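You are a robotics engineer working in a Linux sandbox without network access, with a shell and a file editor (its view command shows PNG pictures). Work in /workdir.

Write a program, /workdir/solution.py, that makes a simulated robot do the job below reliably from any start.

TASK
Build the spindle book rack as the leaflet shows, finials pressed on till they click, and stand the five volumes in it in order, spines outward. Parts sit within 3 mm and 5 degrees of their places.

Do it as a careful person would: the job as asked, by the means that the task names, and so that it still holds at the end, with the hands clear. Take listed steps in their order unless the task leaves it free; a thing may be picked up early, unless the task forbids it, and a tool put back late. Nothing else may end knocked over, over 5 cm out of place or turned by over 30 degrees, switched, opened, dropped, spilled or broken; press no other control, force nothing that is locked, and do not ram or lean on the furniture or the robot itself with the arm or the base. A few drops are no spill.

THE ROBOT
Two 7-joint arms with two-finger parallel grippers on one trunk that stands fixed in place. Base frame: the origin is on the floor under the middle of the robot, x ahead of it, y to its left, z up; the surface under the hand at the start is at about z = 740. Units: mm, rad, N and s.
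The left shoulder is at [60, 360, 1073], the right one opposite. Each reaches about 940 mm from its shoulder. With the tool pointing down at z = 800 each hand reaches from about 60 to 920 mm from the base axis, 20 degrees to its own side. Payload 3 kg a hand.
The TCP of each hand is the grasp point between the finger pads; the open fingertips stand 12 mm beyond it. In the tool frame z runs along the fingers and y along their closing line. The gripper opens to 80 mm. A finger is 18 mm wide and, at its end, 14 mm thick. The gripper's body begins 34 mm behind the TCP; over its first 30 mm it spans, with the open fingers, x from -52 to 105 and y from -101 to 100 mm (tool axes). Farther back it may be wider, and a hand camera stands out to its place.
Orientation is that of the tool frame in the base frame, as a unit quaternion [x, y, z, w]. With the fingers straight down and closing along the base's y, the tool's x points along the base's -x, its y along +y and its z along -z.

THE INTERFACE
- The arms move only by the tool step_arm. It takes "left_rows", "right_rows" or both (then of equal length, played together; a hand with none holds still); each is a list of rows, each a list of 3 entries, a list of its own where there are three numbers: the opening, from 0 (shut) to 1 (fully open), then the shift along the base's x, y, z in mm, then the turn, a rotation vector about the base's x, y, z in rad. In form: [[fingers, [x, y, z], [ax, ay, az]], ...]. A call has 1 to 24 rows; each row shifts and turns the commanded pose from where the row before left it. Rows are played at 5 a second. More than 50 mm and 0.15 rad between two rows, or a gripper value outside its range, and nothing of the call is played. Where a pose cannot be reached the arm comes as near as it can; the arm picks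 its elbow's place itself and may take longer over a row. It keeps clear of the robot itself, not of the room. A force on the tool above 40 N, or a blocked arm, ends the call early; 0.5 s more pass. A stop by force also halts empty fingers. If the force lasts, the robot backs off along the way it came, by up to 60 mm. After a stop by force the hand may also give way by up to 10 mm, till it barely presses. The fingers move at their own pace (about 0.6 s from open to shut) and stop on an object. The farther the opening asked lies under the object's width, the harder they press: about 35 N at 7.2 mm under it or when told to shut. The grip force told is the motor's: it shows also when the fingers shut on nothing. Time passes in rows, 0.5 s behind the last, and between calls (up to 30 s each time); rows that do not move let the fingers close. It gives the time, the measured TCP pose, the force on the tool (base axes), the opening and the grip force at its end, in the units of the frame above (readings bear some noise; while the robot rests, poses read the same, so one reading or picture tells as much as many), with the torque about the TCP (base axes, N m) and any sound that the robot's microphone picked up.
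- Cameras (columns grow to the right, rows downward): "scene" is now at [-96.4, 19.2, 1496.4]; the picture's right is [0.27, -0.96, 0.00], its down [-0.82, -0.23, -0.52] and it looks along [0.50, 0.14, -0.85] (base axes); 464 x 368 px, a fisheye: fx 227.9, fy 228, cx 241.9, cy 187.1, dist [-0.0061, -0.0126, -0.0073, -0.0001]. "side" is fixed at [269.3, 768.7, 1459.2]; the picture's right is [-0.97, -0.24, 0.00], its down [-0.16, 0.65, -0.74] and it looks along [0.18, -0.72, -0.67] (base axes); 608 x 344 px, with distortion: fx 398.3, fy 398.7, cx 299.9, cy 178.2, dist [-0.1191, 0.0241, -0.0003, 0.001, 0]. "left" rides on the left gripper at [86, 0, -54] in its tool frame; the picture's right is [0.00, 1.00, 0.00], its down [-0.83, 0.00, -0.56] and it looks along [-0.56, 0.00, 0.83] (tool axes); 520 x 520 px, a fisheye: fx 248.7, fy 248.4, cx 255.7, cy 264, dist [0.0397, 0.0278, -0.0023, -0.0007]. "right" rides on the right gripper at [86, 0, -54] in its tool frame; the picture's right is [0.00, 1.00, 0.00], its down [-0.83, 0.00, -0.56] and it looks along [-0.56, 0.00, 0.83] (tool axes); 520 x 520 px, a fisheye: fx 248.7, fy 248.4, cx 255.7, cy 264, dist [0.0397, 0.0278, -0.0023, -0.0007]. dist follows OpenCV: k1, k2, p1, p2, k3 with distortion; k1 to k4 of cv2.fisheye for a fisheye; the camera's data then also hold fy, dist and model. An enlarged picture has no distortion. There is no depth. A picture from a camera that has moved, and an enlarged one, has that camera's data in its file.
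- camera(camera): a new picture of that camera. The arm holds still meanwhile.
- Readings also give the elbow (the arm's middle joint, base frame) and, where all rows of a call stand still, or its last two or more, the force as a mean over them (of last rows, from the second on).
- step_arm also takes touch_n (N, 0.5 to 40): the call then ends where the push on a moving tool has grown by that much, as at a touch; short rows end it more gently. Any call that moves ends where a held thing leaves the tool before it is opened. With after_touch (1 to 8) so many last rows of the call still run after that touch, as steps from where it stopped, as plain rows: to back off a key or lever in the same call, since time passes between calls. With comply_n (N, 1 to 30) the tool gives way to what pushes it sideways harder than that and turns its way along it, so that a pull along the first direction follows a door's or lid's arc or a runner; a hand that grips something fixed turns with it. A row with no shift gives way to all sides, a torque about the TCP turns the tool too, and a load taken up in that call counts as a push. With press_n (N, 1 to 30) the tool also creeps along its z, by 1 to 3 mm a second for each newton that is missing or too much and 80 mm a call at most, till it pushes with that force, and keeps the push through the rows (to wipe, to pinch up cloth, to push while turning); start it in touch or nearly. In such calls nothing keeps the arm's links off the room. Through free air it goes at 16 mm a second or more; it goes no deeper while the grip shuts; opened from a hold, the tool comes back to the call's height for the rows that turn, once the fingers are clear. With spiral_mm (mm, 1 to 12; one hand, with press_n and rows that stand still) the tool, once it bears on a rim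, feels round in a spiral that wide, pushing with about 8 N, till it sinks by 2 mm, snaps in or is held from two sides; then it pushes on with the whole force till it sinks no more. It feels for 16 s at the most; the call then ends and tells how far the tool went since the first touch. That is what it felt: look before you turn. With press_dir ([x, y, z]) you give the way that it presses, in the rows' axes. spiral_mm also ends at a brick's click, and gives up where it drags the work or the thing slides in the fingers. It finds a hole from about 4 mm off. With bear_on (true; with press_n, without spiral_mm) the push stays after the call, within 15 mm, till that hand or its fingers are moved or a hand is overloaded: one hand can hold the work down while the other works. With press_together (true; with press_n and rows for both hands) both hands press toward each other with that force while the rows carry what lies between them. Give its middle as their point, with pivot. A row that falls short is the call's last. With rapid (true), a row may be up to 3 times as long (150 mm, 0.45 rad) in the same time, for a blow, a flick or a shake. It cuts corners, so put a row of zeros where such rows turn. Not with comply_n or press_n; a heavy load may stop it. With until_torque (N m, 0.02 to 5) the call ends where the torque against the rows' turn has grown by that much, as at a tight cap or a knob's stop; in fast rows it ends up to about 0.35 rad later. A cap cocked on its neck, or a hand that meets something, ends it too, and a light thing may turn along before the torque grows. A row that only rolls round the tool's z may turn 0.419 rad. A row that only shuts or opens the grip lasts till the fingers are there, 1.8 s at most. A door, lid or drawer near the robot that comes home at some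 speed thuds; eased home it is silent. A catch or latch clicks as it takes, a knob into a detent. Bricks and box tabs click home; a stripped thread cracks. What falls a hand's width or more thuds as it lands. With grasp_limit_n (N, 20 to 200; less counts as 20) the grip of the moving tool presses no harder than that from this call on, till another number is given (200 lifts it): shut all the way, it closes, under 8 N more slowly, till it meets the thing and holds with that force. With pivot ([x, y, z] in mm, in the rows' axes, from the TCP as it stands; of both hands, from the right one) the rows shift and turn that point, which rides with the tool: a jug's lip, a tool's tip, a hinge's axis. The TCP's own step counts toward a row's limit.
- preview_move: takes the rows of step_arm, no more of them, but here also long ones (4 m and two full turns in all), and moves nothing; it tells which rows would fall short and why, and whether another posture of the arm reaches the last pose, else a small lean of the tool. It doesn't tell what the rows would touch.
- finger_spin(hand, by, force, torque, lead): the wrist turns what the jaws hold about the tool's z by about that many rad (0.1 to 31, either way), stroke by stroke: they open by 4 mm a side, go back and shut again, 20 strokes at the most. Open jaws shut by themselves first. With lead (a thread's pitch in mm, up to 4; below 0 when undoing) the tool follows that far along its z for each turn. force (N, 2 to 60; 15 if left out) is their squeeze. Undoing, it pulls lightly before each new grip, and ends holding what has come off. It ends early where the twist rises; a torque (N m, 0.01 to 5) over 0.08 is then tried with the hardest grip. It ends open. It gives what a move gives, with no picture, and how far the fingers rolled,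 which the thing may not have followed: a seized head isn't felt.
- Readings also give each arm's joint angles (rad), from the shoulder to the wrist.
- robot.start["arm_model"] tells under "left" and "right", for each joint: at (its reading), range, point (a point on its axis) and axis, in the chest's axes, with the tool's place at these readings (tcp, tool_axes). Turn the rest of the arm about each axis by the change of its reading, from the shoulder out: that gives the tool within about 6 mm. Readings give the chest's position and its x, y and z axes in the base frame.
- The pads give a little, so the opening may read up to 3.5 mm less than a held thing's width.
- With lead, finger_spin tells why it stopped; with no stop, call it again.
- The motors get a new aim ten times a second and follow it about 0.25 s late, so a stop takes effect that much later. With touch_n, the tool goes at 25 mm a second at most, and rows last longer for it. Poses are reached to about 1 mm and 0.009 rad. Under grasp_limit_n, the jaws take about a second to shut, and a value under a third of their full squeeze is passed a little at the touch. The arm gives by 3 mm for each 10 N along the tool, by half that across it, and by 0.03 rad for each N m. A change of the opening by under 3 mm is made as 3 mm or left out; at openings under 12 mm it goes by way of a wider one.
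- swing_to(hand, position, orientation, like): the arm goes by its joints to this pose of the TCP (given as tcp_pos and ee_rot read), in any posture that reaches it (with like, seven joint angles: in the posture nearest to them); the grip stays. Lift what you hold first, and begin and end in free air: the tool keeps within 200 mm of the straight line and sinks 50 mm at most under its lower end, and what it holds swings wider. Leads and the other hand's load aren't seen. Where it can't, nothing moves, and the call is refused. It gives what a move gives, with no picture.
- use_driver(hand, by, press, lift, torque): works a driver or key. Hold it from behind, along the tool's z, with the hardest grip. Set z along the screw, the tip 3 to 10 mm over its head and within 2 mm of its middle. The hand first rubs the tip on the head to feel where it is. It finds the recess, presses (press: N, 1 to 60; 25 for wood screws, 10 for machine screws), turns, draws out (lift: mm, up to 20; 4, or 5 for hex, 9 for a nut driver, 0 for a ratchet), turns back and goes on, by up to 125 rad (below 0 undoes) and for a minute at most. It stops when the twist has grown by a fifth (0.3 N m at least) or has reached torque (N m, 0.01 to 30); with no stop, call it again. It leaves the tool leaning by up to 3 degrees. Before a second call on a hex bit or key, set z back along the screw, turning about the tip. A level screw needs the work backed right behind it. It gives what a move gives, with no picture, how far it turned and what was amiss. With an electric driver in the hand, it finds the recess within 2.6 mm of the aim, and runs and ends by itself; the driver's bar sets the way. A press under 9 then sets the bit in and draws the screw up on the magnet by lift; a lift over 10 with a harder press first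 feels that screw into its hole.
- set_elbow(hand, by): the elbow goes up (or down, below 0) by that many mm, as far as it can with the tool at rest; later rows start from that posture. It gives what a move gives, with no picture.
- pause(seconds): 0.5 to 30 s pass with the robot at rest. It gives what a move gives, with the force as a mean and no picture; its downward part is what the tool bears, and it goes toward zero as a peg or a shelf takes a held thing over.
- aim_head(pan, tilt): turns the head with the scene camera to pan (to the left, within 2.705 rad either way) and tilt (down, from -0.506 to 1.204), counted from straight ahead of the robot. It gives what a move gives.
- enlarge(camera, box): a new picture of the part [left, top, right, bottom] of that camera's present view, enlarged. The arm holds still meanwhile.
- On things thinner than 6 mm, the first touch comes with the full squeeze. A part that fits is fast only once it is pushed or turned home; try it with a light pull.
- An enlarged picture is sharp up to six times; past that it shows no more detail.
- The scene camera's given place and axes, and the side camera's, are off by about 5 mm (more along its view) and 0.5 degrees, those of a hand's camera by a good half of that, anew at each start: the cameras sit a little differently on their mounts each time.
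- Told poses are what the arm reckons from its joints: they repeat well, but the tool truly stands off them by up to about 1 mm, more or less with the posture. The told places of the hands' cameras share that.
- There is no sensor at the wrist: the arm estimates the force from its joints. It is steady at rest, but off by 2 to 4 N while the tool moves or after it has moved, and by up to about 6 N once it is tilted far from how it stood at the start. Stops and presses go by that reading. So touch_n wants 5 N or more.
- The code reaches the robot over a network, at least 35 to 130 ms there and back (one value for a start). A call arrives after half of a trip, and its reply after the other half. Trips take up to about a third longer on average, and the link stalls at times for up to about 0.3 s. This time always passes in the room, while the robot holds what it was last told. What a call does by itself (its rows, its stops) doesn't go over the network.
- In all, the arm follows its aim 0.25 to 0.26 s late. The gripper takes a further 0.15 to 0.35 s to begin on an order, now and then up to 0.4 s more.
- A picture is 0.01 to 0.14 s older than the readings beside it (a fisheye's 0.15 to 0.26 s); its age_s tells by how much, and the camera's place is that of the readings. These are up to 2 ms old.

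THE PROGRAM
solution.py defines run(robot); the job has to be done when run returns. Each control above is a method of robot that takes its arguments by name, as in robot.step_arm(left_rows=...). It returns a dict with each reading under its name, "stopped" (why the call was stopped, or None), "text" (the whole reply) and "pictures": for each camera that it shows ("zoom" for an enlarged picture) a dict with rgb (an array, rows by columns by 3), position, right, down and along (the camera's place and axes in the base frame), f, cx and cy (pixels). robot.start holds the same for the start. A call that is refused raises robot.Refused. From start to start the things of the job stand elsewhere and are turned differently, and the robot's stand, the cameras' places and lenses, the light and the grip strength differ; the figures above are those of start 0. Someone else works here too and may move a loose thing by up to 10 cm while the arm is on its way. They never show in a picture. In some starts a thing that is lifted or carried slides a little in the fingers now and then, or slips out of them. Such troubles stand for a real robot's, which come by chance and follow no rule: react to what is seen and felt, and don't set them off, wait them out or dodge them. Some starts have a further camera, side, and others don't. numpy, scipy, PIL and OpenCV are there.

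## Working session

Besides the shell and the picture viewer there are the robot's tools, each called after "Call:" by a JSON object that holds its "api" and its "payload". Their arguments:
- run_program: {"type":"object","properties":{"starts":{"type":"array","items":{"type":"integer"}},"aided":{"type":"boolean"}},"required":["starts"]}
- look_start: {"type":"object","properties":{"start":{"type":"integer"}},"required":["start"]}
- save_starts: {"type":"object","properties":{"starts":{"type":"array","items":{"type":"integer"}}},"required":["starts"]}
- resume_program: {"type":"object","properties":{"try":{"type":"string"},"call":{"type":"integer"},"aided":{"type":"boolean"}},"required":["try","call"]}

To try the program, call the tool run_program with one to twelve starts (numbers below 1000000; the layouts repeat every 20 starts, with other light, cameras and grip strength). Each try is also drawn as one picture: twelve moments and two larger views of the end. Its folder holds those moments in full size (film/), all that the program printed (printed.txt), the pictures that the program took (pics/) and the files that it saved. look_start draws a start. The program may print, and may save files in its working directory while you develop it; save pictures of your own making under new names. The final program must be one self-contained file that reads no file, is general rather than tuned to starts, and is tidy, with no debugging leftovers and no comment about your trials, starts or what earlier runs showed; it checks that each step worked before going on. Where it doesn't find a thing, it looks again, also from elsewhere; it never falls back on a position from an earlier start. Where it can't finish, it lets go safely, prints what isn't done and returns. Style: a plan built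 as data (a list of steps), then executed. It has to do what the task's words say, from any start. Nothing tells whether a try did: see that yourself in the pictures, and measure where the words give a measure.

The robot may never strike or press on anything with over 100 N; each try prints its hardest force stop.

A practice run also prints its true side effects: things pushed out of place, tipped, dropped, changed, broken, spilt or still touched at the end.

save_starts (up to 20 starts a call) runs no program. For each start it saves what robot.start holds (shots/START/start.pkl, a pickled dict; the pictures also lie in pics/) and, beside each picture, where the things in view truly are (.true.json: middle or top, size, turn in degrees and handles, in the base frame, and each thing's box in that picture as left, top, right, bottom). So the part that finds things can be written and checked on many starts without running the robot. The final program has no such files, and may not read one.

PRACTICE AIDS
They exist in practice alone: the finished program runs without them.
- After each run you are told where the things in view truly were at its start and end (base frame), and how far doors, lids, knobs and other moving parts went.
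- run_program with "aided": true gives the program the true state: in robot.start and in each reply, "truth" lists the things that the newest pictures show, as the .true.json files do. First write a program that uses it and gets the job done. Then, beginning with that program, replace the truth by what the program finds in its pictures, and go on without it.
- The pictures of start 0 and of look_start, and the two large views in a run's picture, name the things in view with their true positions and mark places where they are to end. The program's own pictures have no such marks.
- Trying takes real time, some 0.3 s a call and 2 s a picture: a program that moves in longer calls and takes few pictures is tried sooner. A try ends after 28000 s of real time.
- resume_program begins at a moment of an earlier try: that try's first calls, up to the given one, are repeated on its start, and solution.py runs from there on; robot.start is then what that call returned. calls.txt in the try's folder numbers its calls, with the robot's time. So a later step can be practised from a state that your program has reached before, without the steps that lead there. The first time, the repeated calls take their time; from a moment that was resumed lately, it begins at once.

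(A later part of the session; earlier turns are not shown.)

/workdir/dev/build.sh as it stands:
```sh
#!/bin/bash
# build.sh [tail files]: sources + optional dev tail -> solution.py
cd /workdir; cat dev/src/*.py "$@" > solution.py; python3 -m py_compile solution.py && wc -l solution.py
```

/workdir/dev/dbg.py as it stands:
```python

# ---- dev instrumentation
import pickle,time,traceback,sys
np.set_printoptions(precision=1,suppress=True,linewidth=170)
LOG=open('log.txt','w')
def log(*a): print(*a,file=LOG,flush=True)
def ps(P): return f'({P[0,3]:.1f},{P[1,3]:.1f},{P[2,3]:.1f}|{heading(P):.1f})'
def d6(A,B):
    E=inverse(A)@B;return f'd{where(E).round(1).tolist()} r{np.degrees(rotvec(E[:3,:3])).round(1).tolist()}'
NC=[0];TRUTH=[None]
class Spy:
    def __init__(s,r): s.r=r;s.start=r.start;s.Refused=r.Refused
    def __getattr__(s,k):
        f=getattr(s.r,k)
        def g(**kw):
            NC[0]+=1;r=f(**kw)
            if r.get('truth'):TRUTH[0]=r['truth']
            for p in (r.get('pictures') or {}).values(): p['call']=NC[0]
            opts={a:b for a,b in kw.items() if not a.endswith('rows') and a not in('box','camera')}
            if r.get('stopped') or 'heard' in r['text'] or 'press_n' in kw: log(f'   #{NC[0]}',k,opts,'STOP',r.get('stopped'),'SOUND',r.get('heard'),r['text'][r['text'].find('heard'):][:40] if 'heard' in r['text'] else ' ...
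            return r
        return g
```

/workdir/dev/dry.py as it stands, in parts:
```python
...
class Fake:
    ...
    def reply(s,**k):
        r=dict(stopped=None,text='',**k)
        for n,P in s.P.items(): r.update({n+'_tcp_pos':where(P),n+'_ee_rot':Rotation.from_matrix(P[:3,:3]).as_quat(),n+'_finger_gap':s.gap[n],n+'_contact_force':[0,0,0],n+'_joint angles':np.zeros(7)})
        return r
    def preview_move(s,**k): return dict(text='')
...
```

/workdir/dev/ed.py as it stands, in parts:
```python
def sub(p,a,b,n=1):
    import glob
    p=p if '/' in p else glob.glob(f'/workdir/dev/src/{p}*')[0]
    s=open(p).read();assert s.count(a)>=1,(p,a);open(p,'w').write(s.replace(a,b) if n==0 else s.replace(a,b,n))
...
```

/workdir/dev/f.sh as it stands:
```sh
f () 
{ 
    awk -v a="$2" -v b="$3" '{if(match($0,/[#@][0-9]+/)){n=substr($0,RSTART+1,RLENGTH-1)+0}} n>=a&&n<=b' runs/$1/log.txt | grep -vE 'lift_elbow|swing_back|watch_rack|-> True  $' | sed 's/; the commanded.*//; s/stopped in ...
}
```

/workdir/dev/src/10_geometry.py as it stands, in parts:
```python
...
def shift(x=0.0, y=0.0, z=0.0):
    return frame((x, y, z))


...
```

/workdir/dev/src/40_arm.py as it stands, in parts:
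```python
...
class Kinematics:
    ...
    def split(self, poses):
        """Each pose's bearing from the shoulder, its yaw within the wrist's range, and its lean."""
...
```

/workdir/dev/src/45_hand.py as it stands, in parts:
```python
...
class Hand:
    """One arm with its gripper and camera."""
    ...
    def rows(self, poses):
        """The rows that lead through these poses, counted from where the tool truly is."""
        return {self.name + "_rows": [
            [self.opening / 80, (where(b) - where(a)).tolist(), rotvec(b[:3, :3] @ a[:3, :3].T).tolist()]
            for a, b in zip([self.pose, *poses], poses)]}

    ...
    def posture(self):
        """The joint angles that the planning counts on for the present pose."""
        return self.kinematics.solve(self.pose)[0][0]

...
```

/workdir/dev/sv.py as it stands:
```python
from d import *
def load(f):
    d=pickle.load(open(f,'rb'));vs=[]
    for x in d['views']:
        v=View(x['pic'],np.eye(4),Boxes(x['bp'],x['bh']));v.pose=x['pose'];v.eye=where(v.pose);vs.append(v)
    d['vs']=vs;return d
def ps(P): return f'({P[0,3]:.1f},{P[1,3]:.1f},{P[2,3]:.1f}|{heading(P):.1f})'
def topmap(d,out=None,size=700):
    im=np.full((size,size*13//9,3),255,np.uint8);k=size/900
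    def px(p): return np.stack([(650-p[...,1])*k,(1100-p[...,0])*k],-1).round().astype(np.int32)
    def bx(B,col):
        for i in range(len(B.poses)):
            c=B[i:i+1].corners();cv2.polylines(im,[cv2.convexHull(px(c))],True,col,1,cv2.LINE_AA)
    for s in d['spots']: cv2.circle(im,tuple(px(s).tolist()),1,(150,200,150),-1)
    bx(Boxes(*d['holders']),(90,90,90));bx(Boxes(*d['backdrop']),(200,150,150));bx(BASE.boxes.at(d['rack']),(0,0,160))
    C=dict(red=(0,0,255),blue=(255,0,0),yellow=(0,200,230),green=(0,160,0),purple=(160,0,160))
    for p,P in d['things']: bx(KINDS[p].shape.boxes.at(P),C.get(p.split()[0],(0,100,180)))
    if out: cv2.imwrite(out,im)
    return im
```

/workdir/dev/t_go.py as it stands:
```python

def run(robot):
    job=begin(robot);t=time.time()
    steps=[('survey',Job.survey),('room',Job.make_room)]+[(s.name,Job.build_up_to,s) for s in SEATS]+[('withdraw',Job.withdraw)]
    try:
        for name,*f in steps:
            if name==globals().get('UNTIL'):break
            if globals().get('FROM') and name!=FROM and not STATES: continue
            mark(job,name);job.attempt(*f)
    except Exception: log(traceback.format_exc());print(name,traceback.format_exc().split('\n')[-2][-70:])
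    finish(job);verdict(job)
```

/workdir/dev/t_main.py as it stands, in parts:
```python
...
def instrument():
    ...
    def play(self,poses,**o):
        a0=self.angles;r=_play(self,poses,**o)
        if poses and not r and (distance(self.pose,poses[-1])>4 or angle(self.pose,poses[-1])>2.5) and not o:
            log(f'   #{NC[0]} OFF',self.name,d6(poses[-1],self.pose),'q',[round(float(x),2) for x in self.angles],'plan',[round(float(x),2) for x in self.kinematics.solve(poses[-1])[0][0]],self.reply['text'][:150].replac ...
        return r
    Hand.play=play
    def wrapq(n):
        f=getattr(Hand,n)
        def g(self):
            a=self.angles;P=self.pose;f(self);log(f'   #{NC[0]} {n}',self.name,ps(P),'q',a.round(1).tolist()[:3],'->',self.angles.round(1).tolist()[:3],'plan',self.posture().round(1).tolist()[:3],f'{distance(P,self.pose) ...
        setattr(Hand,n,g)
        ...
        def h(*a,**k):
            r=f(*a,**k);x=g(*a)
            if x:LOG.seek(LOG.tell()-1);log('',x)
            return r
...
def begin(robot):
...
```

View /workdir/runs/062_start340/film.png

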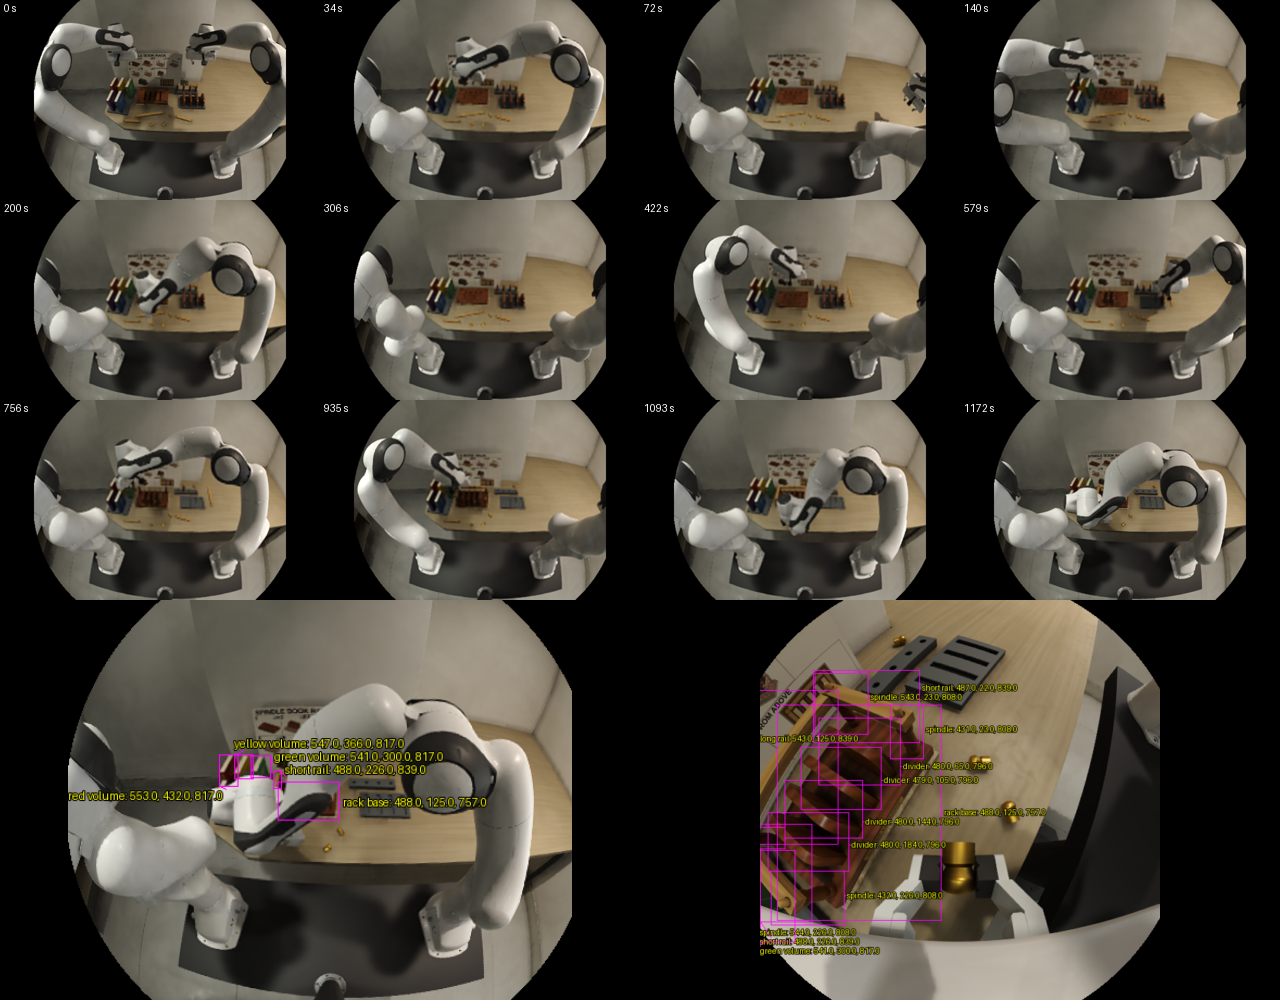

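```bash
cd /workdir && dev/py - <<'E'
from ed import *
sub('/workdir/dev/t_main.py','''        a0=self.angles;r=_play(self,poses,**o)
''','''        a0=self.angles
        try:r=_play(self,poses,**o)
        except Trouble as e:
            if 'reach' in str(e):
                t=self.reply['text'];log(f'   #{NC[0]} UNREACHED',self.name,ps(self.pose),'->',ps(poses[-1]),'q0',[round(float(x),2) for x in a0],'q',[round(float(x),2) for x in self.angles],'plan',[round(float(x),2) for x in self.posture()],t[t.find('out of reach')-60:][:260].replace('\\n',' '))
            raise
''')
sub('/workdir/dev/t_main.py','''    def wrapq(n):''','''    _re=Hand.reaches;LAST=[None]
    def reaches(self,poses):
        some=poses[::-(len(poses)//24+1)][::-1];t=self.robot.preview_move(**self.rows(some))['text']
        if 'fall short' in t and LAST[0]!=NC[0]-1:log(f'   #{NC[0]} SHORT',self.name,ps(self.pose),'->',ps(poses[-1]),'q',[round(float(x),2) for x in self.angles],'plan',[round(float(x),2) for x in self.posture()],len(some),t[:330].replace('\\n',' '))
        if 'fall short' in t:LAST[0]=NC[0]
        return 'fall short' not in t
    Hand.reaches=reaches
    def wrapq(n):''')
E
cat dev/res.py | head -20; cat tmp/until.py; python3 dev/res.py 062_start340 'back left finial'; echo "UNTIL='back right finial'" > tmp/until.py; dev/build.sh dev/dbg.py dev/t_main.py dev/resume.py tmp/until.py dev/t_go.py
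```

```text
# res.py RUN STEPNAME -> dev/resume.py with the embedded state; prints the call number
import pickle,glob,sys,zlib,base64
run=sorted(glob.glob(f'/workdir/runs/{sys.argv[1]}*'))[-1];d=pickle.load(open(run+'/rec.pkl','rb'))
s=[s for n,s in d['states'] if n==sys.argv[2]][-1]
open('/workdir/dev/resume.py','w').write(f"RESUME={base64.b64encode(zlib.compress(pickle.dumps(dict(state=s,start=d['start']))))!r}\nFROM={sys.argv[-1]!r}\n")
print(run.split('/')[-1],s['call'])
_begin=begin
def begin(robot):
    job=_begin(robot);NC[0]=1070
    for h in job.hands:h.opening=h.gap
    job.world.lost=[Thing('blue volume',flat(508.6,240.7,870,-90))];job.recover(0);return job
062_start340 672
2564 solution.py
```

Call:
{"api": "resume_program", "payload": {"try": "062_start340", "call": 672, "aided": true}}

```text
start 340: the program ran to its end; ended at 1164 s after 87 calls; force stops 0; side effects: none; picture: runs/063_start340/film.png
truly, at the start (base frame, mm): rack base middle [518.0, 125.0, 757.0], turned -90.0 degrees; spindle middle [580.0, -64.0, 796.0], turned 1.0 degrees; spindle middle [581.0, -114.0, 796.0], turned 1.0 degrees; spindle middle [581.0, -164.0, 796.0], turned 1.0 degrees; spindle middle [582.0, -214.0, 796.0], turned 1.0 degrees; long rail middle [361.0, 132.0, 747.0], turned -78.0 degrees; short rail middle [299.0, 255.0, 747.0], turned 1.0 degrees; short rail middle [337.0, -110.0, 747.0], turned 163.0 degrees; divider middle [478.0, -110.0, 784.0], turned -90.0 degrees; divider middle [478.0, -158.0, 784.0], turned -90.0 degrees; divider middle [478.0, -206.0, 784.0], turned -90.0 degrees; divider middle [478.0, -254.0, 784.0], turned -90.0 degrees; red volume middle [553.0, 432.0, 817.0], turned -95.0 degrees; blue volume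 middle [409.0, 346.0, 817.0], turned -95.0 degrees; yellow volume middle [547.0, 366.0, 817.0], turned -95.0 degrees; green volume middle [541.0, 300.0, 817.0], turned -95.0 degrees
truly, at the end (base frame, mm): rack base middle [488.0, 125.0, 757.0], turned -90.0 degrees; spindle middle [544.0, 226.0, 808.0], turned -76.0 degrees; spindle middle [431.0, 23.0, 808.0], turned 15.0 degrees; spindle middle [432.0, 226.0, 808.0], turned 45.0 degrees; spindle middle [543.0, 23.0, 808.0], turned 30.0 degrees; long rail middle [544.0, 125.0, 839.0], turned -90.0 degrees; short rail middle [487.0, 22.0, 839.0], turned -90.0 degrees; short rail middle [489.0, 226.0, 839.0], turned -90.0 degrees; divider middle [480.0, 184.0, 796.0], turned -91.0 degrees; divider middle [480.0, 144.0, 796.0], turned -91.0 degrees; divider middle [479.0, 105.0, 796.0], turned -90.0 degrees; divider middle [480.0, 65.0, 796.0], turned -90.0 degrees; red volume middle [553.0, 432.0, 817.0], turned -95.0 degrees; blue volume middle [409.0, 346.0, 817.0], turned -95.0 degrees; yellow volume middle [547.0, 366.0, 817.0], turned -95.0 degrees; green volume middle [541.0, 300.0, 817.0], turned -95.0 degrees
off: volume 1:[-228.6, 73.0, -28.0]t0 volume 2:[-181.8, -71.0, -28.0]t0 volume 3:[-241.0, 67.0, -28.0]t0 volume 4:[-214.2, 61.0, -28.0]t0 4 clicks 1 196 MB
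```

```bash
cd /workdir && grep -v "resting\|_finial @\|FINAL" runs/063_start340/log.txt | cut -c1-520 | head -50; python3 - <<'E'
import pickle
d=pickle.load(open('/workdir/runs/062_start340/rec.pkl','rb'));print(d['start']['arm_model']['right']['range'],d['start']['arm_model']['left']['range'])
for n,s in d['states'][-2:]:print(n,s['call'])
E
sed -n 725,760p runs/062_start340/calls.txt | tr '\n' ';'
```

```text
#672 install back left finial
 #672 grasp finial(285.8,101.2,749.0|121.1) Way[right c10.6 [275.0, 118.0, 756.0] yaw121 lean[0.0, 42.0] rel0.0]
   #674 lift_elbow left (514.2,22.9,896.9|-180.0) q [-0.1, 0.4, 0.8] -> [-0.0, 0.4, 0.7] plan [0.6, 0.3, 0.0] 0.1
   #677 swing_back left (514.5,22.7,952.7|-180.0) q [-0.1, 0.3, 0.7] -> [0.6, 0.2, 0.0] plan [0.6, 0.2, -0.0] 0.4
   #681 lift_elbow left (159.6,719.8,1019.8|-105.1) q [-0.5, -0.7, -0.8] -> [-0.8, -0.5, -0.5] plan [-1.3, -0.5, -0.0] 0.5
   #682 SHORT right (160.5,-719.8,1020.3|105.0) -> (275.4,118.4,796.5|-58.9) q [-0.92, -0.51, -0.38, 2.68, -0.23, 0.95, 0.19] plan [-1.3, -0.48, 0.0, 2.69, -0.0, 0.92, 0.01] 16 right hand would fall short: row 14, 15, 16 (row 14: the arm would meet the other arm; short by 56.0 mm and 0.14 rad; another posture of the arm reaches the last pose)
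  !! the right hand finds no free way
 !! the right hand finds no free way
#697 recover 0
#700 install back left finial
 #700 detour finial(285.8,101.2,749.0|121.1) back left finial
  -> (Way[right c1.5 [275.0, 118.0, 754.0] yaw121 lean[-0.0, -0.0] rel0.0],Way[right c1.6 [317.0, 115.0, 754.0] yaw120 lean[0.0, -0.0] rel0.0])  
 #700 relocate finial(285.8,101.2,749.0|121.1) Way[right c1.5 [275.0, 118.0, 754.0] yaw121 lean[-0.0, -0.0] rel0.0] Way[right c1.6 [317.0, 115.0, 754.0] yaw120 lean[0.0, -0.0] rel0.0]
  #700 grasp finial(285.8,101.2,749.0|121.1) Way[right c1.5 [275.0, 118.0, 754.0] yaw121 lean[-0.0, -0.0] rel0.0]
   -> None gap17.7 
  #711 set_down Way[right c1.6 [317.0, 115.0, 754.0] yaw120 lean[0.0, -0.0] rel0.0]
   load @714 s0.61 d[0.0, -0.0, -0.0] r[-0.0, 0.0, -0.0]
   #715 step_arm {'touch_n': 6} STOP stopped in row 8 (right hand): the force on the tool changed by as much as was asked; the commanded pose now lies on the row's line, as far along as the tool got SOUND None 
 #719 grasp finial(327.9,96.2,749.0|115.3) Way[right c5.7 [319.0, 114.0, 756.0] yaw115 lean[-0.0, 48.0] rel0.0]
  -> None gap17.5 
 #729 bring right back left finial
  #733 watch_rack right
   load @735 s0.58 d[0.0, 0.0, -0.0] r[0.0, 0.0, -0.0]
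   re_rack @735 s0.71 d[-1.5, 0.4, -0.8] r[0.0, 0.0, -0.0] T[0.7, -0.6, 1.5] y0 t0
   -> True  
  -> Way[right c4.6 [538.0, 221.0, 866.0] yaw45 lean[-0.0, -39.0] rel0]  
 #735 aim right back left finial Way[right c4.6 [538.0, 221.0, 866.0] yaw45 lean[-0.0, -39.0] rel0]
  load @739 s0.60 d[0.0, -0.0, -0.0] r[0.0, -0.0, 0.0]
  load @742 s0.60 d[0.0, 0.0, -0.0] r[-0.0, -0.0, 0.0]
  load @745 s0.82 d[-0.0, -0.0, -0.2] r[-0.1, 0.0, -0.0]
  ure_pin @745 s0.77 d[0.2, -0.3, 0.4] r[0.0, 0.0, 0.0]
  load @748 s0.86 d[-1.1, 0.1, -0.2] r[0.1, 3.1, -0.0]
  ure_pin @748 s0.76 d[-0.0, 0.1, 0.0] r[0.0, 0.0, 0.0]
  load @751 s0.85 d[0.0, -0.1, 0.0] r[-0.1, -0.0, -0.0]
  ure_pin @751 s0.77 d[-0.0, -0.0, 0.1] r[0.0, 0.0, 0.0]
 #751 push_on right Way[right c4.6 [538.0, 221.0, 866.0] yaw45 lean[-0.0, -39.0] rel0]
   #754 step_arm {'touch_n': 28} STOP None SOUND snap heard: snap
  -> True F[-1.2, -1.6, 18.5] gap17.5 
   #756 OFF right d[7.9, 0.2, 8.2] r[-0.2, 0.8, -0.5] q [1.01, 0.71, -0.19, 1.83, -0.29, -0.13, 0.44] plan [1.05, 0.69, -0.19, 1.85, 0.01, -0.13, 0.17] time_s: 1162.7 left_tcp_pos: [158.9, 720.1, 1019.8] left_ee_rot: [-0.608, 0.794, -0.001, 0.002] left_contact_force: [-1.0, -0.1, -0.6] left_ft_torque:
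 #756 inspect right back left finial
  re_rack @758 s0.79 d[-0.4, 0.7, -0.7] r[0.0, 0.0, -0.3] T[0.8, -1.1, 1.4] y1 t0
  inspect @758 s0.88 d[-0.5, 0.6, -0.1] r[-0.1, -0.0, -0.0]
  -> (-0.5,0.6,-0.1|0.0)  
[[-2.86234, 2.86234], [-1.72788, 1.72788], [-2.86234, 2.86234], [0.10472, 3.03687], [-2.86234, 2.86234], [-0.57596, 3.12414], [-3.64774, 2.07694]] [[-2.86234, 2.86234], [-1.72788, 1.72788], [-2.86234, 2.86234], [0.10472, 3.03687], [-2.86234, 2.86234], [-0.57596, 3.12414], [-3.64774, 2.07694]]
back left finial 672
end 887
725 1118.0 s enlarge;726 1119.4 s step_arm;727 1121.1 s step_arm;728 1122.3 s step_arm;729 1123.9 s step_arm;730 1124.1 s preview_move;731 1124.2 s preview_move;732 1124.4 s preview_move;733 1124.5 s preview_move;734 1124.6 s preview_move;735 1126.4 s step_arm;736 1127.5 s pause;737 1128.6 s pause;738 1128.8 s preview_move;739 1128.9 s preview_move;740 1129.0 s preview_move;741 1129.1 s preview_move;742 1129.3 s preview_move;743 1129.4 s preview_move;744 1129.5 s preview_move;745 1129.6 s preview_move;746 1129.8 s preview_move;747 1129.9 s preview_move;748 1130.0 s preview_move;749 1130.1 s preview_move;750 1130.3 s preview_move;751 1130.4 s preview_move;752 1130.6 s preview_move;753 1130.7 s preview_move;754 1131.8 s pause;755 1132.9 s pause;756 1133.0 s preview_move;757 1133.8 s step_arm;758 1135.1 s pause;759 1136.2 s pause;760 1136.4 s preview_move;
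```

```bash
cd /workdir && cat > tmp/probe.py <<'E'

def run(robot):
    job=begin(robot);h=job.hands[0];now=job.robot.r.start
    print(now['text'][:1300]);print('plan',h.posture().round(2).tolist(),h.kinematics.split(h.pose))
    for name,P in (('up',shift(z=40)@h.pose),('fwd',shift(40)@h.pose),('right',shift(y=-40)@h.pose),('still',h.pose)):
        print(name,robot.preview_move(**h.rows([P]))['text'][:200])
E
dev/build.sh dev/dbg.py dev/t_main.py dev/resume.py tmp/probe.py
```

```text
2558 solution.py
```

Call:
{"api": "resume_program", "payload": {"try": "062_start340", "call": 735, "aided": true}}

```text
start 340: the program ran to its end; ended at 1127 s after 4 calls; force stops 0; side effects: rack finial2 is still touched; picture: runs/064_start340/film.png
truly, at the start (base frame, mm): rack base middle [518.0, 125.0, 757.0], turned -90.0 degrees; spindle middle [580.0, -64.0, 796.0], turned 1.0 degrees; spindle middle [581.0, -114.0, 796.0], turned 1.0 degrees; spindle middle [581.0, -164.0, 796.0], turned 1.0 degrees; spindle middle [582.0, -214.0, 796.0], turned 1.0 degrees; long rail middle [361.0, 132.0, 747.0], turned -78.0 degrees; short rail middle [299.0, 255.0, 747.0], turned 1.0 degrees; short rail middle [337.0, -110.0, 747.0], turned 163.0 degrees; divider middle [478.0, -110.0, 784.0], turned -90.0 degrees; divider middle [478.0, -158.0, 784.0], turned -90.0 degrees; divider middle [478.0, -206.0, 784.0], turned -90.0 degrees; divider middle [478.0, -254.0, 784.0], turned -90.0 degrees; red volume middle [553.0, 432.0, 817.0], turned -95.0 degrees; blue volume middle [409.0, 346.0, 817.0], turned -95.0 degrees; yellow volume middle [547.0, 366.0, 817.0], turned -95.0 degrees; green volume middle [541.0, 300.0, 817.0], turned -95.0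 degrees
truly, at the end (base frame, mm): rack base middle [488.0, 125.0, 757.0], turned -90.0 degrees; spindle middle [544.0, 226.0, 808.0], turned -76.0 degrees; spindle middle [431.0, 23.0, 808.0], turned 15.0 degrees; spindle middle [432.0, 226.0, 808.0], turned 45.0 degrees; spindle middle [543.0, 23.0, 808.0], turned 30.0 degrees; long rail middle [543.0, 125.0, 839.0], turned -90.0 degrees; short rail middle [487.0, 22.0, 839.0], turned -90.0 degrees; short rail middle [488.0, 226.0, 839.0], turned -90.0 degrees; divider middle [480.0, 184.0, 796.0], turned -91.0 degrees; divider middle [480.0, 144.0, 796.0], turned -91.0 degrees; divider middle [479.0, 105.0, 796.0], turned -90.0 degrees; divider middle [480.0, 65.0, 796.0], turned -90.0 degrees; red volume middle [553.0, 432.0, 817.0], turned -95.0 degrees; blue volume middle [409.0, 346.0, 817.0], turned -95.0 degrees; yellow volume middle [547.0, 366.0, 817.0], turned -95.0 degrees; green volume middle [541.0, 300.0, 817.0], turned -95.0 degrees
time_s: 1126.6
left_tcp_pos: [160.3, 719.9, 1020.3]
left_ee_rot: [-0.61, 0.792, 0.001, -0.002]
left_contact_force: [-0.7, 0.1, -1.1]
left_ft_torque: [-0.32, -0.12, -0.02]
left_finger_gap: 9.9
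left_finger_force: 0.1
left_joint angles: [-0.85, -0.52, -0.445, 2.681, -0.269, 0.958, 0.227]
left_elbow: [-28.2, 314.0, 1384.0]
right_tcp_pos: [316.2, 114.3, 888.0]
right_ee_rot: [0.787, -0.461, 0.352, 0.208]
right_contact_force: [0.8, 0.1, -0.6]
right_ft_torque: [0.17, -0.15, -0.12]
right_finger_gap: 17.7
right_finger_force: 41.1
right_joint angles: [0.983, 0.597, 0.339, 1.775, -0.716, 1.553, -0.449]
right_elbow: [172.1, -144.1, 1290.9]
right hand out of reach, approached as far as the arm can: row 6 (row 6: the arm would meet the other arm; short by 22.0 mm and 0.0 rad)
right joints allow a turn about the tool's z of: [0.175, -3.316]
chest position: [0.0, 0.0, 1072.9]
chest axes: [[1.0, 0.0, 0.0], [0.0, 1.0, 0.0], [0.0, 0.0, 1.0]]
head pan, tilt: [0.035, 0.922]
plan [1.29, 0.56, -0.02, 1.79, -0.56, 1.46, -0.55] (np.float64(61.62365902726785), np.float64(119.27912291365041), array([ 0. ,  0.8, -0. ]))
up right hand would fall short: row 1 (row 1: the arm would meet the other arm; short by 40.0 mm and 0.0 rad; no clear posture reaches the last pose from here; it does with the tool turned by [-0.087, 0.
fwd every row is in reach
right every row is in reach
still every row is in reach
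```

```bash
cd /workdir && . dev/f.sh; f 062_start346 228 294 200 | grep -v "re_rack" | head -50; echo ======; f 062_start343 195 490 200 | grep -v "re_rack\|load @\|aim\|inspect" | head -90
```

```text
  load @228 s0.63 d[-0.1,-0.0,0.3] r[-0.0,-0.0,0.0] T[1.4,0.6,-0.4] y0 t0
  load @231 s0.68 d[-0.0,0.0,-0.0] r[-0.0,-0.0,0.0] T[1.3,0.7,-0.4] y-0 t0
 #231 insert right Way[right c2.0 [531.0,119.0,824.0] yaw-1 lean[-0.0,-0.0] rel1]
   #233 step_arm {'touch_n': 14} STOP row 6 (right hand): the force on the tool changed by as much as was asked
   #235 step_arm {'touch_n': 14} STOP row 5 (right hand): the force on the tool changed by as much as was asked
  -> True F[-1.4,0.7,-1.9] gap11.7 
 #239 inspect right divider 1
  inspect @241 s0.66 d[0.3,-0.1,-0.2] r[-0.0,-0.4,0.3] T[0.8,0.3,0.5] y0 t0
  -> (0.3,-0.1,-0.2|0.3)  
#241 install divider 2
 #241 grasp divider(541.0,-248.6,746.0|86.0) Way[right c4.5 [541.0,-249.0,811.0] yaw-4 lean[-0.0,0.0] rel0.0]
  resting @247 s0.87 d[-0.5,0.2,0.3] r[0.0,0.0,0.0]
  -> None gap11.7 
 #251 bring right divider 2
   #253 step_arm {} STOP row 22 (right hand): the held thing left the tool
row 22 (right han
  !! the divider slipped out of the jaws
 !! the divider slipped out of the jaws
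#253 recover 0
 #256 search divider(533.7,-54.7,895.6|-92.4) 110
  #273 find_fallen (.,.)
   -> M(549.1,-152.9,746.1|-93.8) s0.84t15 M(539.5,-68.2,744.9|-92.9) s0.81t74 M(509.5,80.2,750.8|-40.4) s0.80t89  (4s)
  search @290 s0.83 d[-1.1,-0.6,1.4] r[-0.5,0.0,0.1]
#290 install divider 2
 #290 detour divider(544.4,-200.7,746.0|86.0) divider 2
  -> (NOWAY,NOWAY)  
 #290 detour divider(549.1,-153.0,746.0|86.3) divider 2
  -> (NOWAY,NOWAY)  
 #290 detour divider(548.5,-152.2,747.7|-93.7) divider 2
  -> (NOWAY,NOWAY)  
 !! the divider cannot be got at
#290 recover 1
#292 install divider 2
 #292 detour divider(544.4,-200.7,746.0|86.0) divider 2
  -> (NOWAY,NOWAY)  
 #292 detour divider(549.1,-153.0,746.0|86.3) divider 2
  -> (NOWAY,NOWAY)  
 #292 detour divider(548.5,-152.2,747.7|-93.7) divider 2
  -> (NOWAY,NOWAY)  
 !! the divider cannot be got at
#292 recover 2
#294 install divider 2
 #294 detour divider(544.4,-200.7,746.0|86.0) divider 2
  -> (NOWAY,NOWAY)  
 #294 detour divider(549.1,-153.0,746.0|86.3) divider 2
  -> (NOWAY,NOWAY)  
 #294 detour divider(548.5,-152.2,747.7|-93.7) divider 2
  -> (NOWAY,NOWAY)  
 !! the divider cannot be got at
#294 recover 3
======
  -> Way[right c2.0 [545.0,132.0,824.0] yaw-2 lean[-0.0,0.0] rel1]  
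 #204 insert right Way[right c2.0 [545.0,132.0,824.0] yaw-2 lean[-0.0,0.0] rel1]
  -> True F[-1.9,0.2,1.5] gap11.5 
  -> (0.3,0.0,-0.3|0.2)  
#210 install divider 2
 #210 grasp divider(521.1,-204.8,746.0|90.6) Way[right c4.5 [521.0,-205.0,811.0] yaw1 lean[0.0,0.0] rel0.0]
  resting @216 s0.88 d[-1.2,0.6,0.2] r[0.0,0.0,0.0]
  -> None gap11.5 
 #220 bring right divider 2
   #222 step_arm {} STOP row 6 (right hand): the held thing left the tool
  !! the divider slipped out of the jaws
 !! the divider slipped out of the jaws
#222 recover 0
 #225 search divider(521.0,-203.2,895.4|-89.4) 110
  #242 find_fallen (.,.)
   -> M(520.9,-108.2,746.2|90.8) s0.85t1 M(521.0,-156.6,746.3|90.8) s0.85t0 M(522.3,-203.9,746.3|90.6) s0.85t1  (5s)
  search @259 s0.82 d[0.3,0.2,-0.2] r[0.5,0.1,-0.0]
#259 install divider 2
 #259 grasp divider(520.6,-156.8,746.0|90.6) Way[right c4.6 [521.0,-157.0,811.0] yaw1 lean[0.0,0.0] rel0.0]
  resting @265 s0.89 d[-0.8,0.3,0.2] r[0.0,0.0,0.2]
  -> None gap11.5 
 #269 bring right divider 2
   #271 step_arm {} STOP row 4 (right hand): the held thing left the tool
  !! the divider slipped out of the jaws
 !! the divider slipped out of the jaws
#271 recover 1
 #274 search divider(520.9,-156.2,853.3|-89.1) 150
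  #291 find_fallen (.,.)
   -> M(521.1,-108.4,745.8|90.5) s0.86t0 M(522.5,-152.7,750.4|-89.3) s0.85t46 M(521.9,-203.9,747.3|90.2) s0.76t16  (6s)
  search @308 s0.86 d[-0.0,-0.0,-0.0] r[0.1,0.2,0.1]
#308 install divider 2
 #308 grasp divider(520.1,-108.8,746.0|90.6) Way[right c7.9 [520.0,-109.0,811.0] yaw1 lean[0.0,0.0] rel0.0]
  resting @314 s0.91 d[-1.1,0.7,0.3] r[0.0,0.0,0.1]
  -> None gap11.5 
 #318 bring right divider 2
  -> Way[right c3.1 [543.0,93.0,828.0] yaw-3 lean[0.0,-0.0] rel5]  
 #330 insert right Way[right c3.1 [543.0,93.0,828.0] yaw-3 lean[0.0,-0.0] rel5]
   #332 step_arm {'touch_n': 14} STOP row 7 (right hand): the force on the tool changed by as much as was asked
   #334 step_arm {'touch_n': 14} STOP row 7 (right hand): the force on the tool changed by as much as was asked
   #336 step_arm {'touch_n': 14} STOP row 7 (right hand): the force on the tool changed by as much as was asked
  -> True F[-0.8,-0.3,-0.6] gap11.0 
  -> (-1.3,-0.8,3.3|-0.4)  
 #342 press divider 2
   -> (-0.2,0.4,-0.8|-0.3)  
   #357 step_arm {'touch_n': 12} STOP row 15 (left hand): the force on the tool changed by as much as was asked
   -> (-0.1,0.3,-0.7|-0.3)  
  -> (0.63,(-0.1,0.3,-0.7|-0.3))  
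#360 install divider 3
 #360 grasp divider(520.7,-107.9,746.0|-89.3) Way[right c7.5 [521.0,-108.0,811.0] yaw1 lean[0.0,0.0] rel0.0]
  resting @370 s0.28 d[2.2,-0.1,-0.0] r[0.0,0.0,-2.9]
  !! the divider is not where it was
 !! the divider is not where it was
#370 recover 0
 #373 search divider(520.7,-107.9,746.0|-89.3) 110
  #390 find_fallen (.,.)
   -> M(522.8,-152.2,750.0|-88.8) s0.83t47 M(522.1,-203.3,747.2|90.4) s0.74t17 M(524.4,-180.0,734.4|91.9) s0.65t13  (5s)
  search @407 s0.72 d[-1.0,-0.2,0.6] r[-0.0,0.5,-0.0]
#407 install divider 3
 #407 grasp divider(521.1,-108.5,745.8|-89.4) Way[right c4.6 [521.0,-108.0,811.0] yaw1 lean[-0.0,-0.0] rel0.0]
  resting @413 s0.24 d[0.4,-0.1,-0.0] r[-0.0,-0.0,-0.9]
  !! the divider is not where it was
 !! the divider is not where it was
#413 recover 1
 #415 search divider(521.1,-108.5,745.8|-89.4) 150
  #432 find_fallen (.,.)
   -> M(521.9,-201.9,747.1|-89.6) s0.86t18 M(522.5,-152.8,749.7|-89.4) s0.83t46 M(612.8,-5.5,773.2|169.5) s0.45t52  (6s)
  search @449 s0.77 d[0.4,0.3,0.8] r[0.1,-1.0,0.2]
#449 install divider 3
 #449 detour divider(522.7,-152.0,751.1|-88.9) divider 3
  -> (NOWAY,NOWAY)  
 #449 detour divider(522.2,-202.5,747.7|-89.5) divider 3
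  -> (NOWAY,NOWAY)  
 !! the divider cannot be got at
#449 recover 2
#451 install divider 3
 #451 detour divider(522.7,-152.0,751.1|-88.9) divider 3
  -> (NOWAY,NOWAY)  
 #451 detour divider(522.2,-202.5,747.7|-89.5) divider 3
  -> (NOWAY,NOWAY)  
 !! the divider cannot be got at
#451 recover 3
#453 install divider 3
 #453 grasp divider(522.2,-202.5,747.7|-89.5) Way[right c13.7 [522.0,-223.0,815.0] yaw1 lean[17.0,-0.0] rel0.0]
  resting @459 s0.87 d[-0.4,-0.3,0.3] r[0.0,-0.0,-0.0]
  -> None gap11.3 
 #463 bring right divider 3
  !! the right hand finds no free way
 !! the right hand finds no free way
#463 recover 4
#466 install divider 3
```

```bash
cd /workdir && dev/build.sh >/dev/null && dev/py dev/r.py 062_start346 263n 281n 290n 062_start343 278n 398n 441n
```

```text
(no output)
```

View /workdir/tmp/o.png

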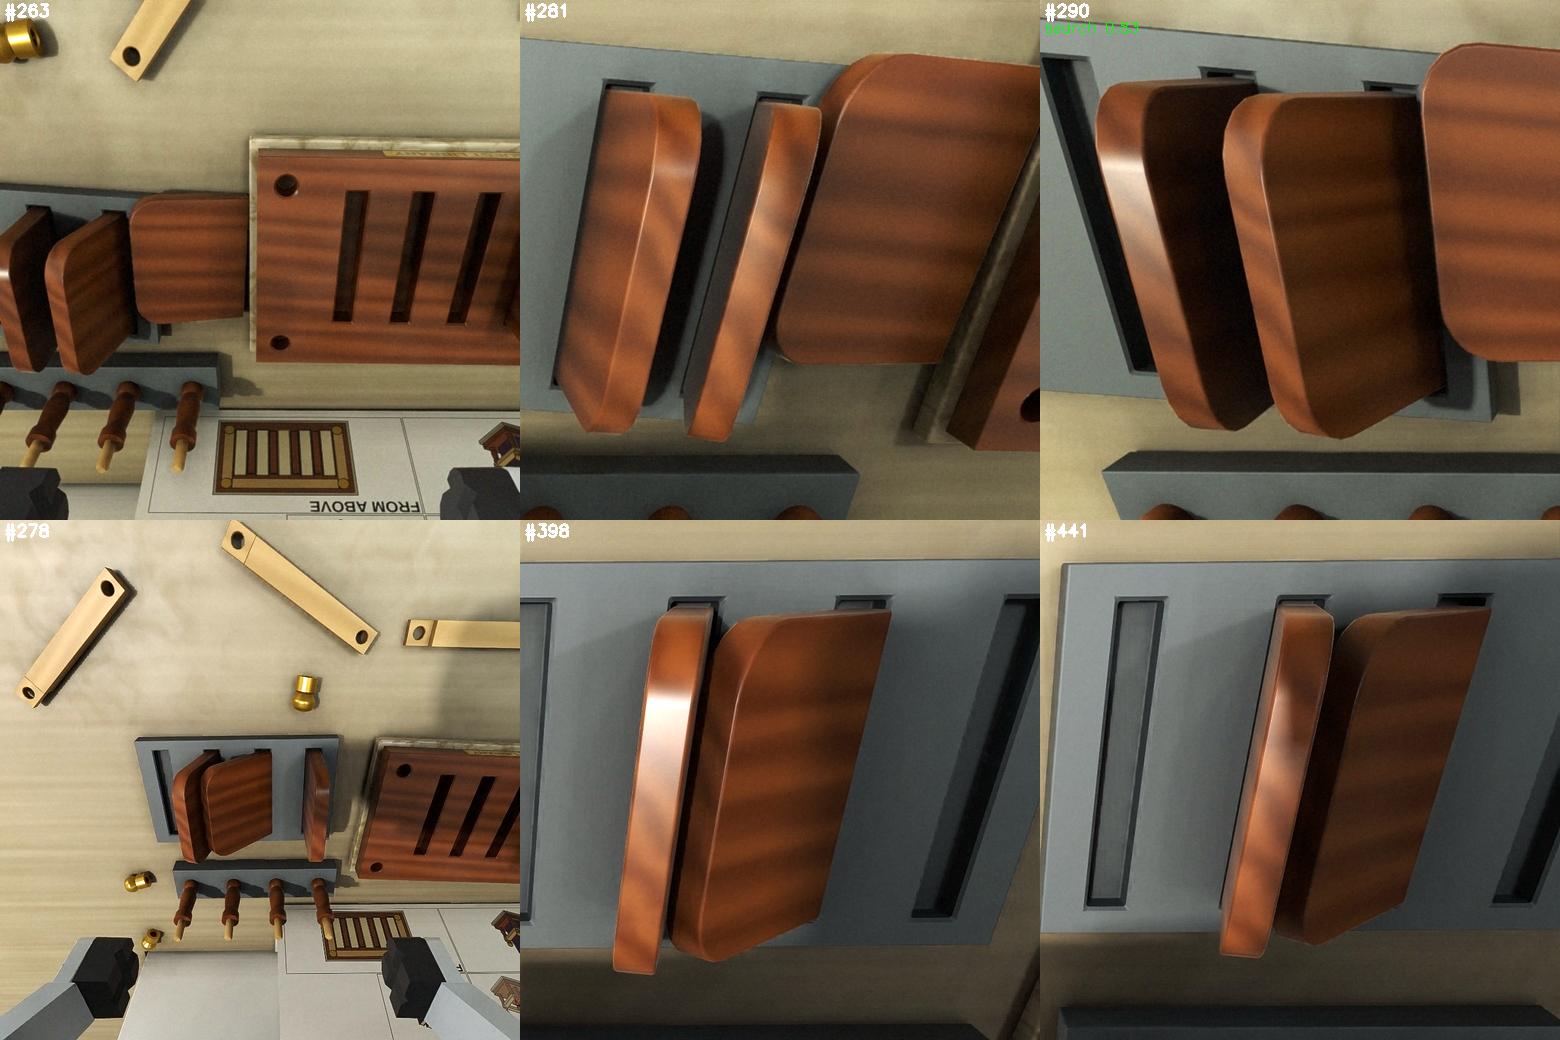

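```bash
cd /workdir && . dev/f.sh; f 062_start351 780 850 200 | head -30; cat dev/slips.py; for r in 044 045 046 049 061 062; do for d in runs/${r}_*; do n=$(grep -h '^ !! .*slipped' $d/log.txt | sed 's/.*the \(.*\) slipped.*/\1/' | tr '\n' ','); s=$(grep -l "t_stress\|def drop_now\|DROP" $d/solution.py >/dev/null && echo S); [ -n "$n" ] && echo "$(basename $d) $s $n $(head -1 $d/printed.txt | cut -c1-50)"; done; done; dev/py dev/r.py 062_start351 801n 805n 809n 813n
```

```text
  load @781 s0.61 d[0.0,0.0,-0.0] r[-0.0,0.0,0.0]
  load @784 s0.79 d[-0.0,0.2,-0.1] r[0.1,0.1,0.0]
  ure_pin @784 s0.71 d[0.2,1.0,0.1] r[0.0,0.0,0.0]
  load @787 s0.79 d[-0.0,-0.0,-0.0] r[0.0,0.1,0.0]
  ure_pin @787 s0.71 d[0.1,-0.0,0.1] r[0.0,0.0,0.0]
 #787 push_on left Way[left c3.5 [665.0,-75.0,866.0] yaw-50 lean[0.0,-39.0] rel0]
   #790 step_arm {'touch_n': 28} STOP None SOUND snap heard: snap
  -> True F[-3.1,0.0,18.5] gap17.6 
   #792 OFF left d[8.2,-0.5,8.4] r[0.1,0.7,-0.2] q [0.25,0.72,0.38,1.85,-0.14,-0.04,-0.26] plan [0.5,0.66,0.23,1.79,0.82,0.02,-1.05] time_s: 1225.1 left_tcp_pos: [664.4,-77.0,892.9] left_ee_rot: [0.39
 #792 inspect left front right finial
  re_rack @794 s0.66 d[-0.1,0.0,-0.4] r[0.0,0.0,0.0] T[-0.9,1.3,1.1] y-0 t0
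  inspect @794 s0.84 d[0.8,0.7,-0.1] r[-0.0,0.1,0.0]
  -> (0.8,0.7,-0.1|0.0)  
#794 install volume 1
 #794 grasp red volume(812.8,329.6,746.0|-90.1) Way[left c3.9 [813.0,330.0,882.0] yaw-0 lean[0.0,0.0] rel0.0]
  resting @800 s0.95 d[-0.6,0.8,0.1] r[0.0,0.0,-0.0]
  -> None gap23.8 
 #804 bring left volume 1
   #806 step_arm {} STOP row 4 (left hand): the held thing left the tool
row 4 (left hand):
  !! the red volume slipped out of the jaws
 !! the red volume slipped out of the jaws
#806 recover 0
 #809 search red volume(813.7,329.6,864.0|-90.2) 110
  #825 find_fallen (.,.)
   -> M(751.7,299.3,818.3|175.5) s0.29t15 M(748.9,311.0,824.5|-1.9) s0.26t10 M(793.6,334.9,762.9|87.7) s0.24t16  (4s)
 #825 look_round
import glob,re,sys
for f in sorted(sum((glob.glob(f'/workdir/runs/{a}*/log.txt') for a in sys.argv[1:]),[])):
    out=[];part=''
    for l in open(f):
        m=re.search(r'grasp ([a-z ]+)\(',l)
        if m:part=m[1]
        m=re.search(r'load @(\d+) s([\d.]+) d\[(.*?)\] r\[(.*?)\]',l)
        if m:
            v=[float(x) for x in m[3].split(',')];r=[float(x) for x in m[4].split(',')]
            if sum(x*x for x in v)**.5>3.8 or max(map(abs,r))>7: out.append(f'{part}@{m[1]} {v}{r}')
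        if 'held thing left' in l: out.append(f'OUT {part} {l.split()[0]} {re.search(r"row \d+",l)[0]}')
    if out:print(f[-20:-8],*out,sep='\n   ')
061_start333  short rail, off: 0 clicks 4 316 MB
061_start339  short rail,yellow volume, off: 0 clicks 4 367 MB
062_start340  long rail, back left finial <run_path>.Trouble: the right han
062_start343  divider,divider, divider 4 <run_path>.Trouble: the divider cannot b
062_start344  finial, off: 0 clicks 4 328 MB
062_start345  finial,finial,purple volume, off: 0 clicks 4 318 MB
062_start346  divider, divider 2 <run_path>.Trouble: the divider cannot b
062_start347  finial,finial,yellow volume, off: 0 clicks 4 329 MB
062_start348  long rail,divider, off: 0 clicks 4 322 MB
062_start351  red volume, volume 1 <run_path>.Trouble: no red volume is to b
```

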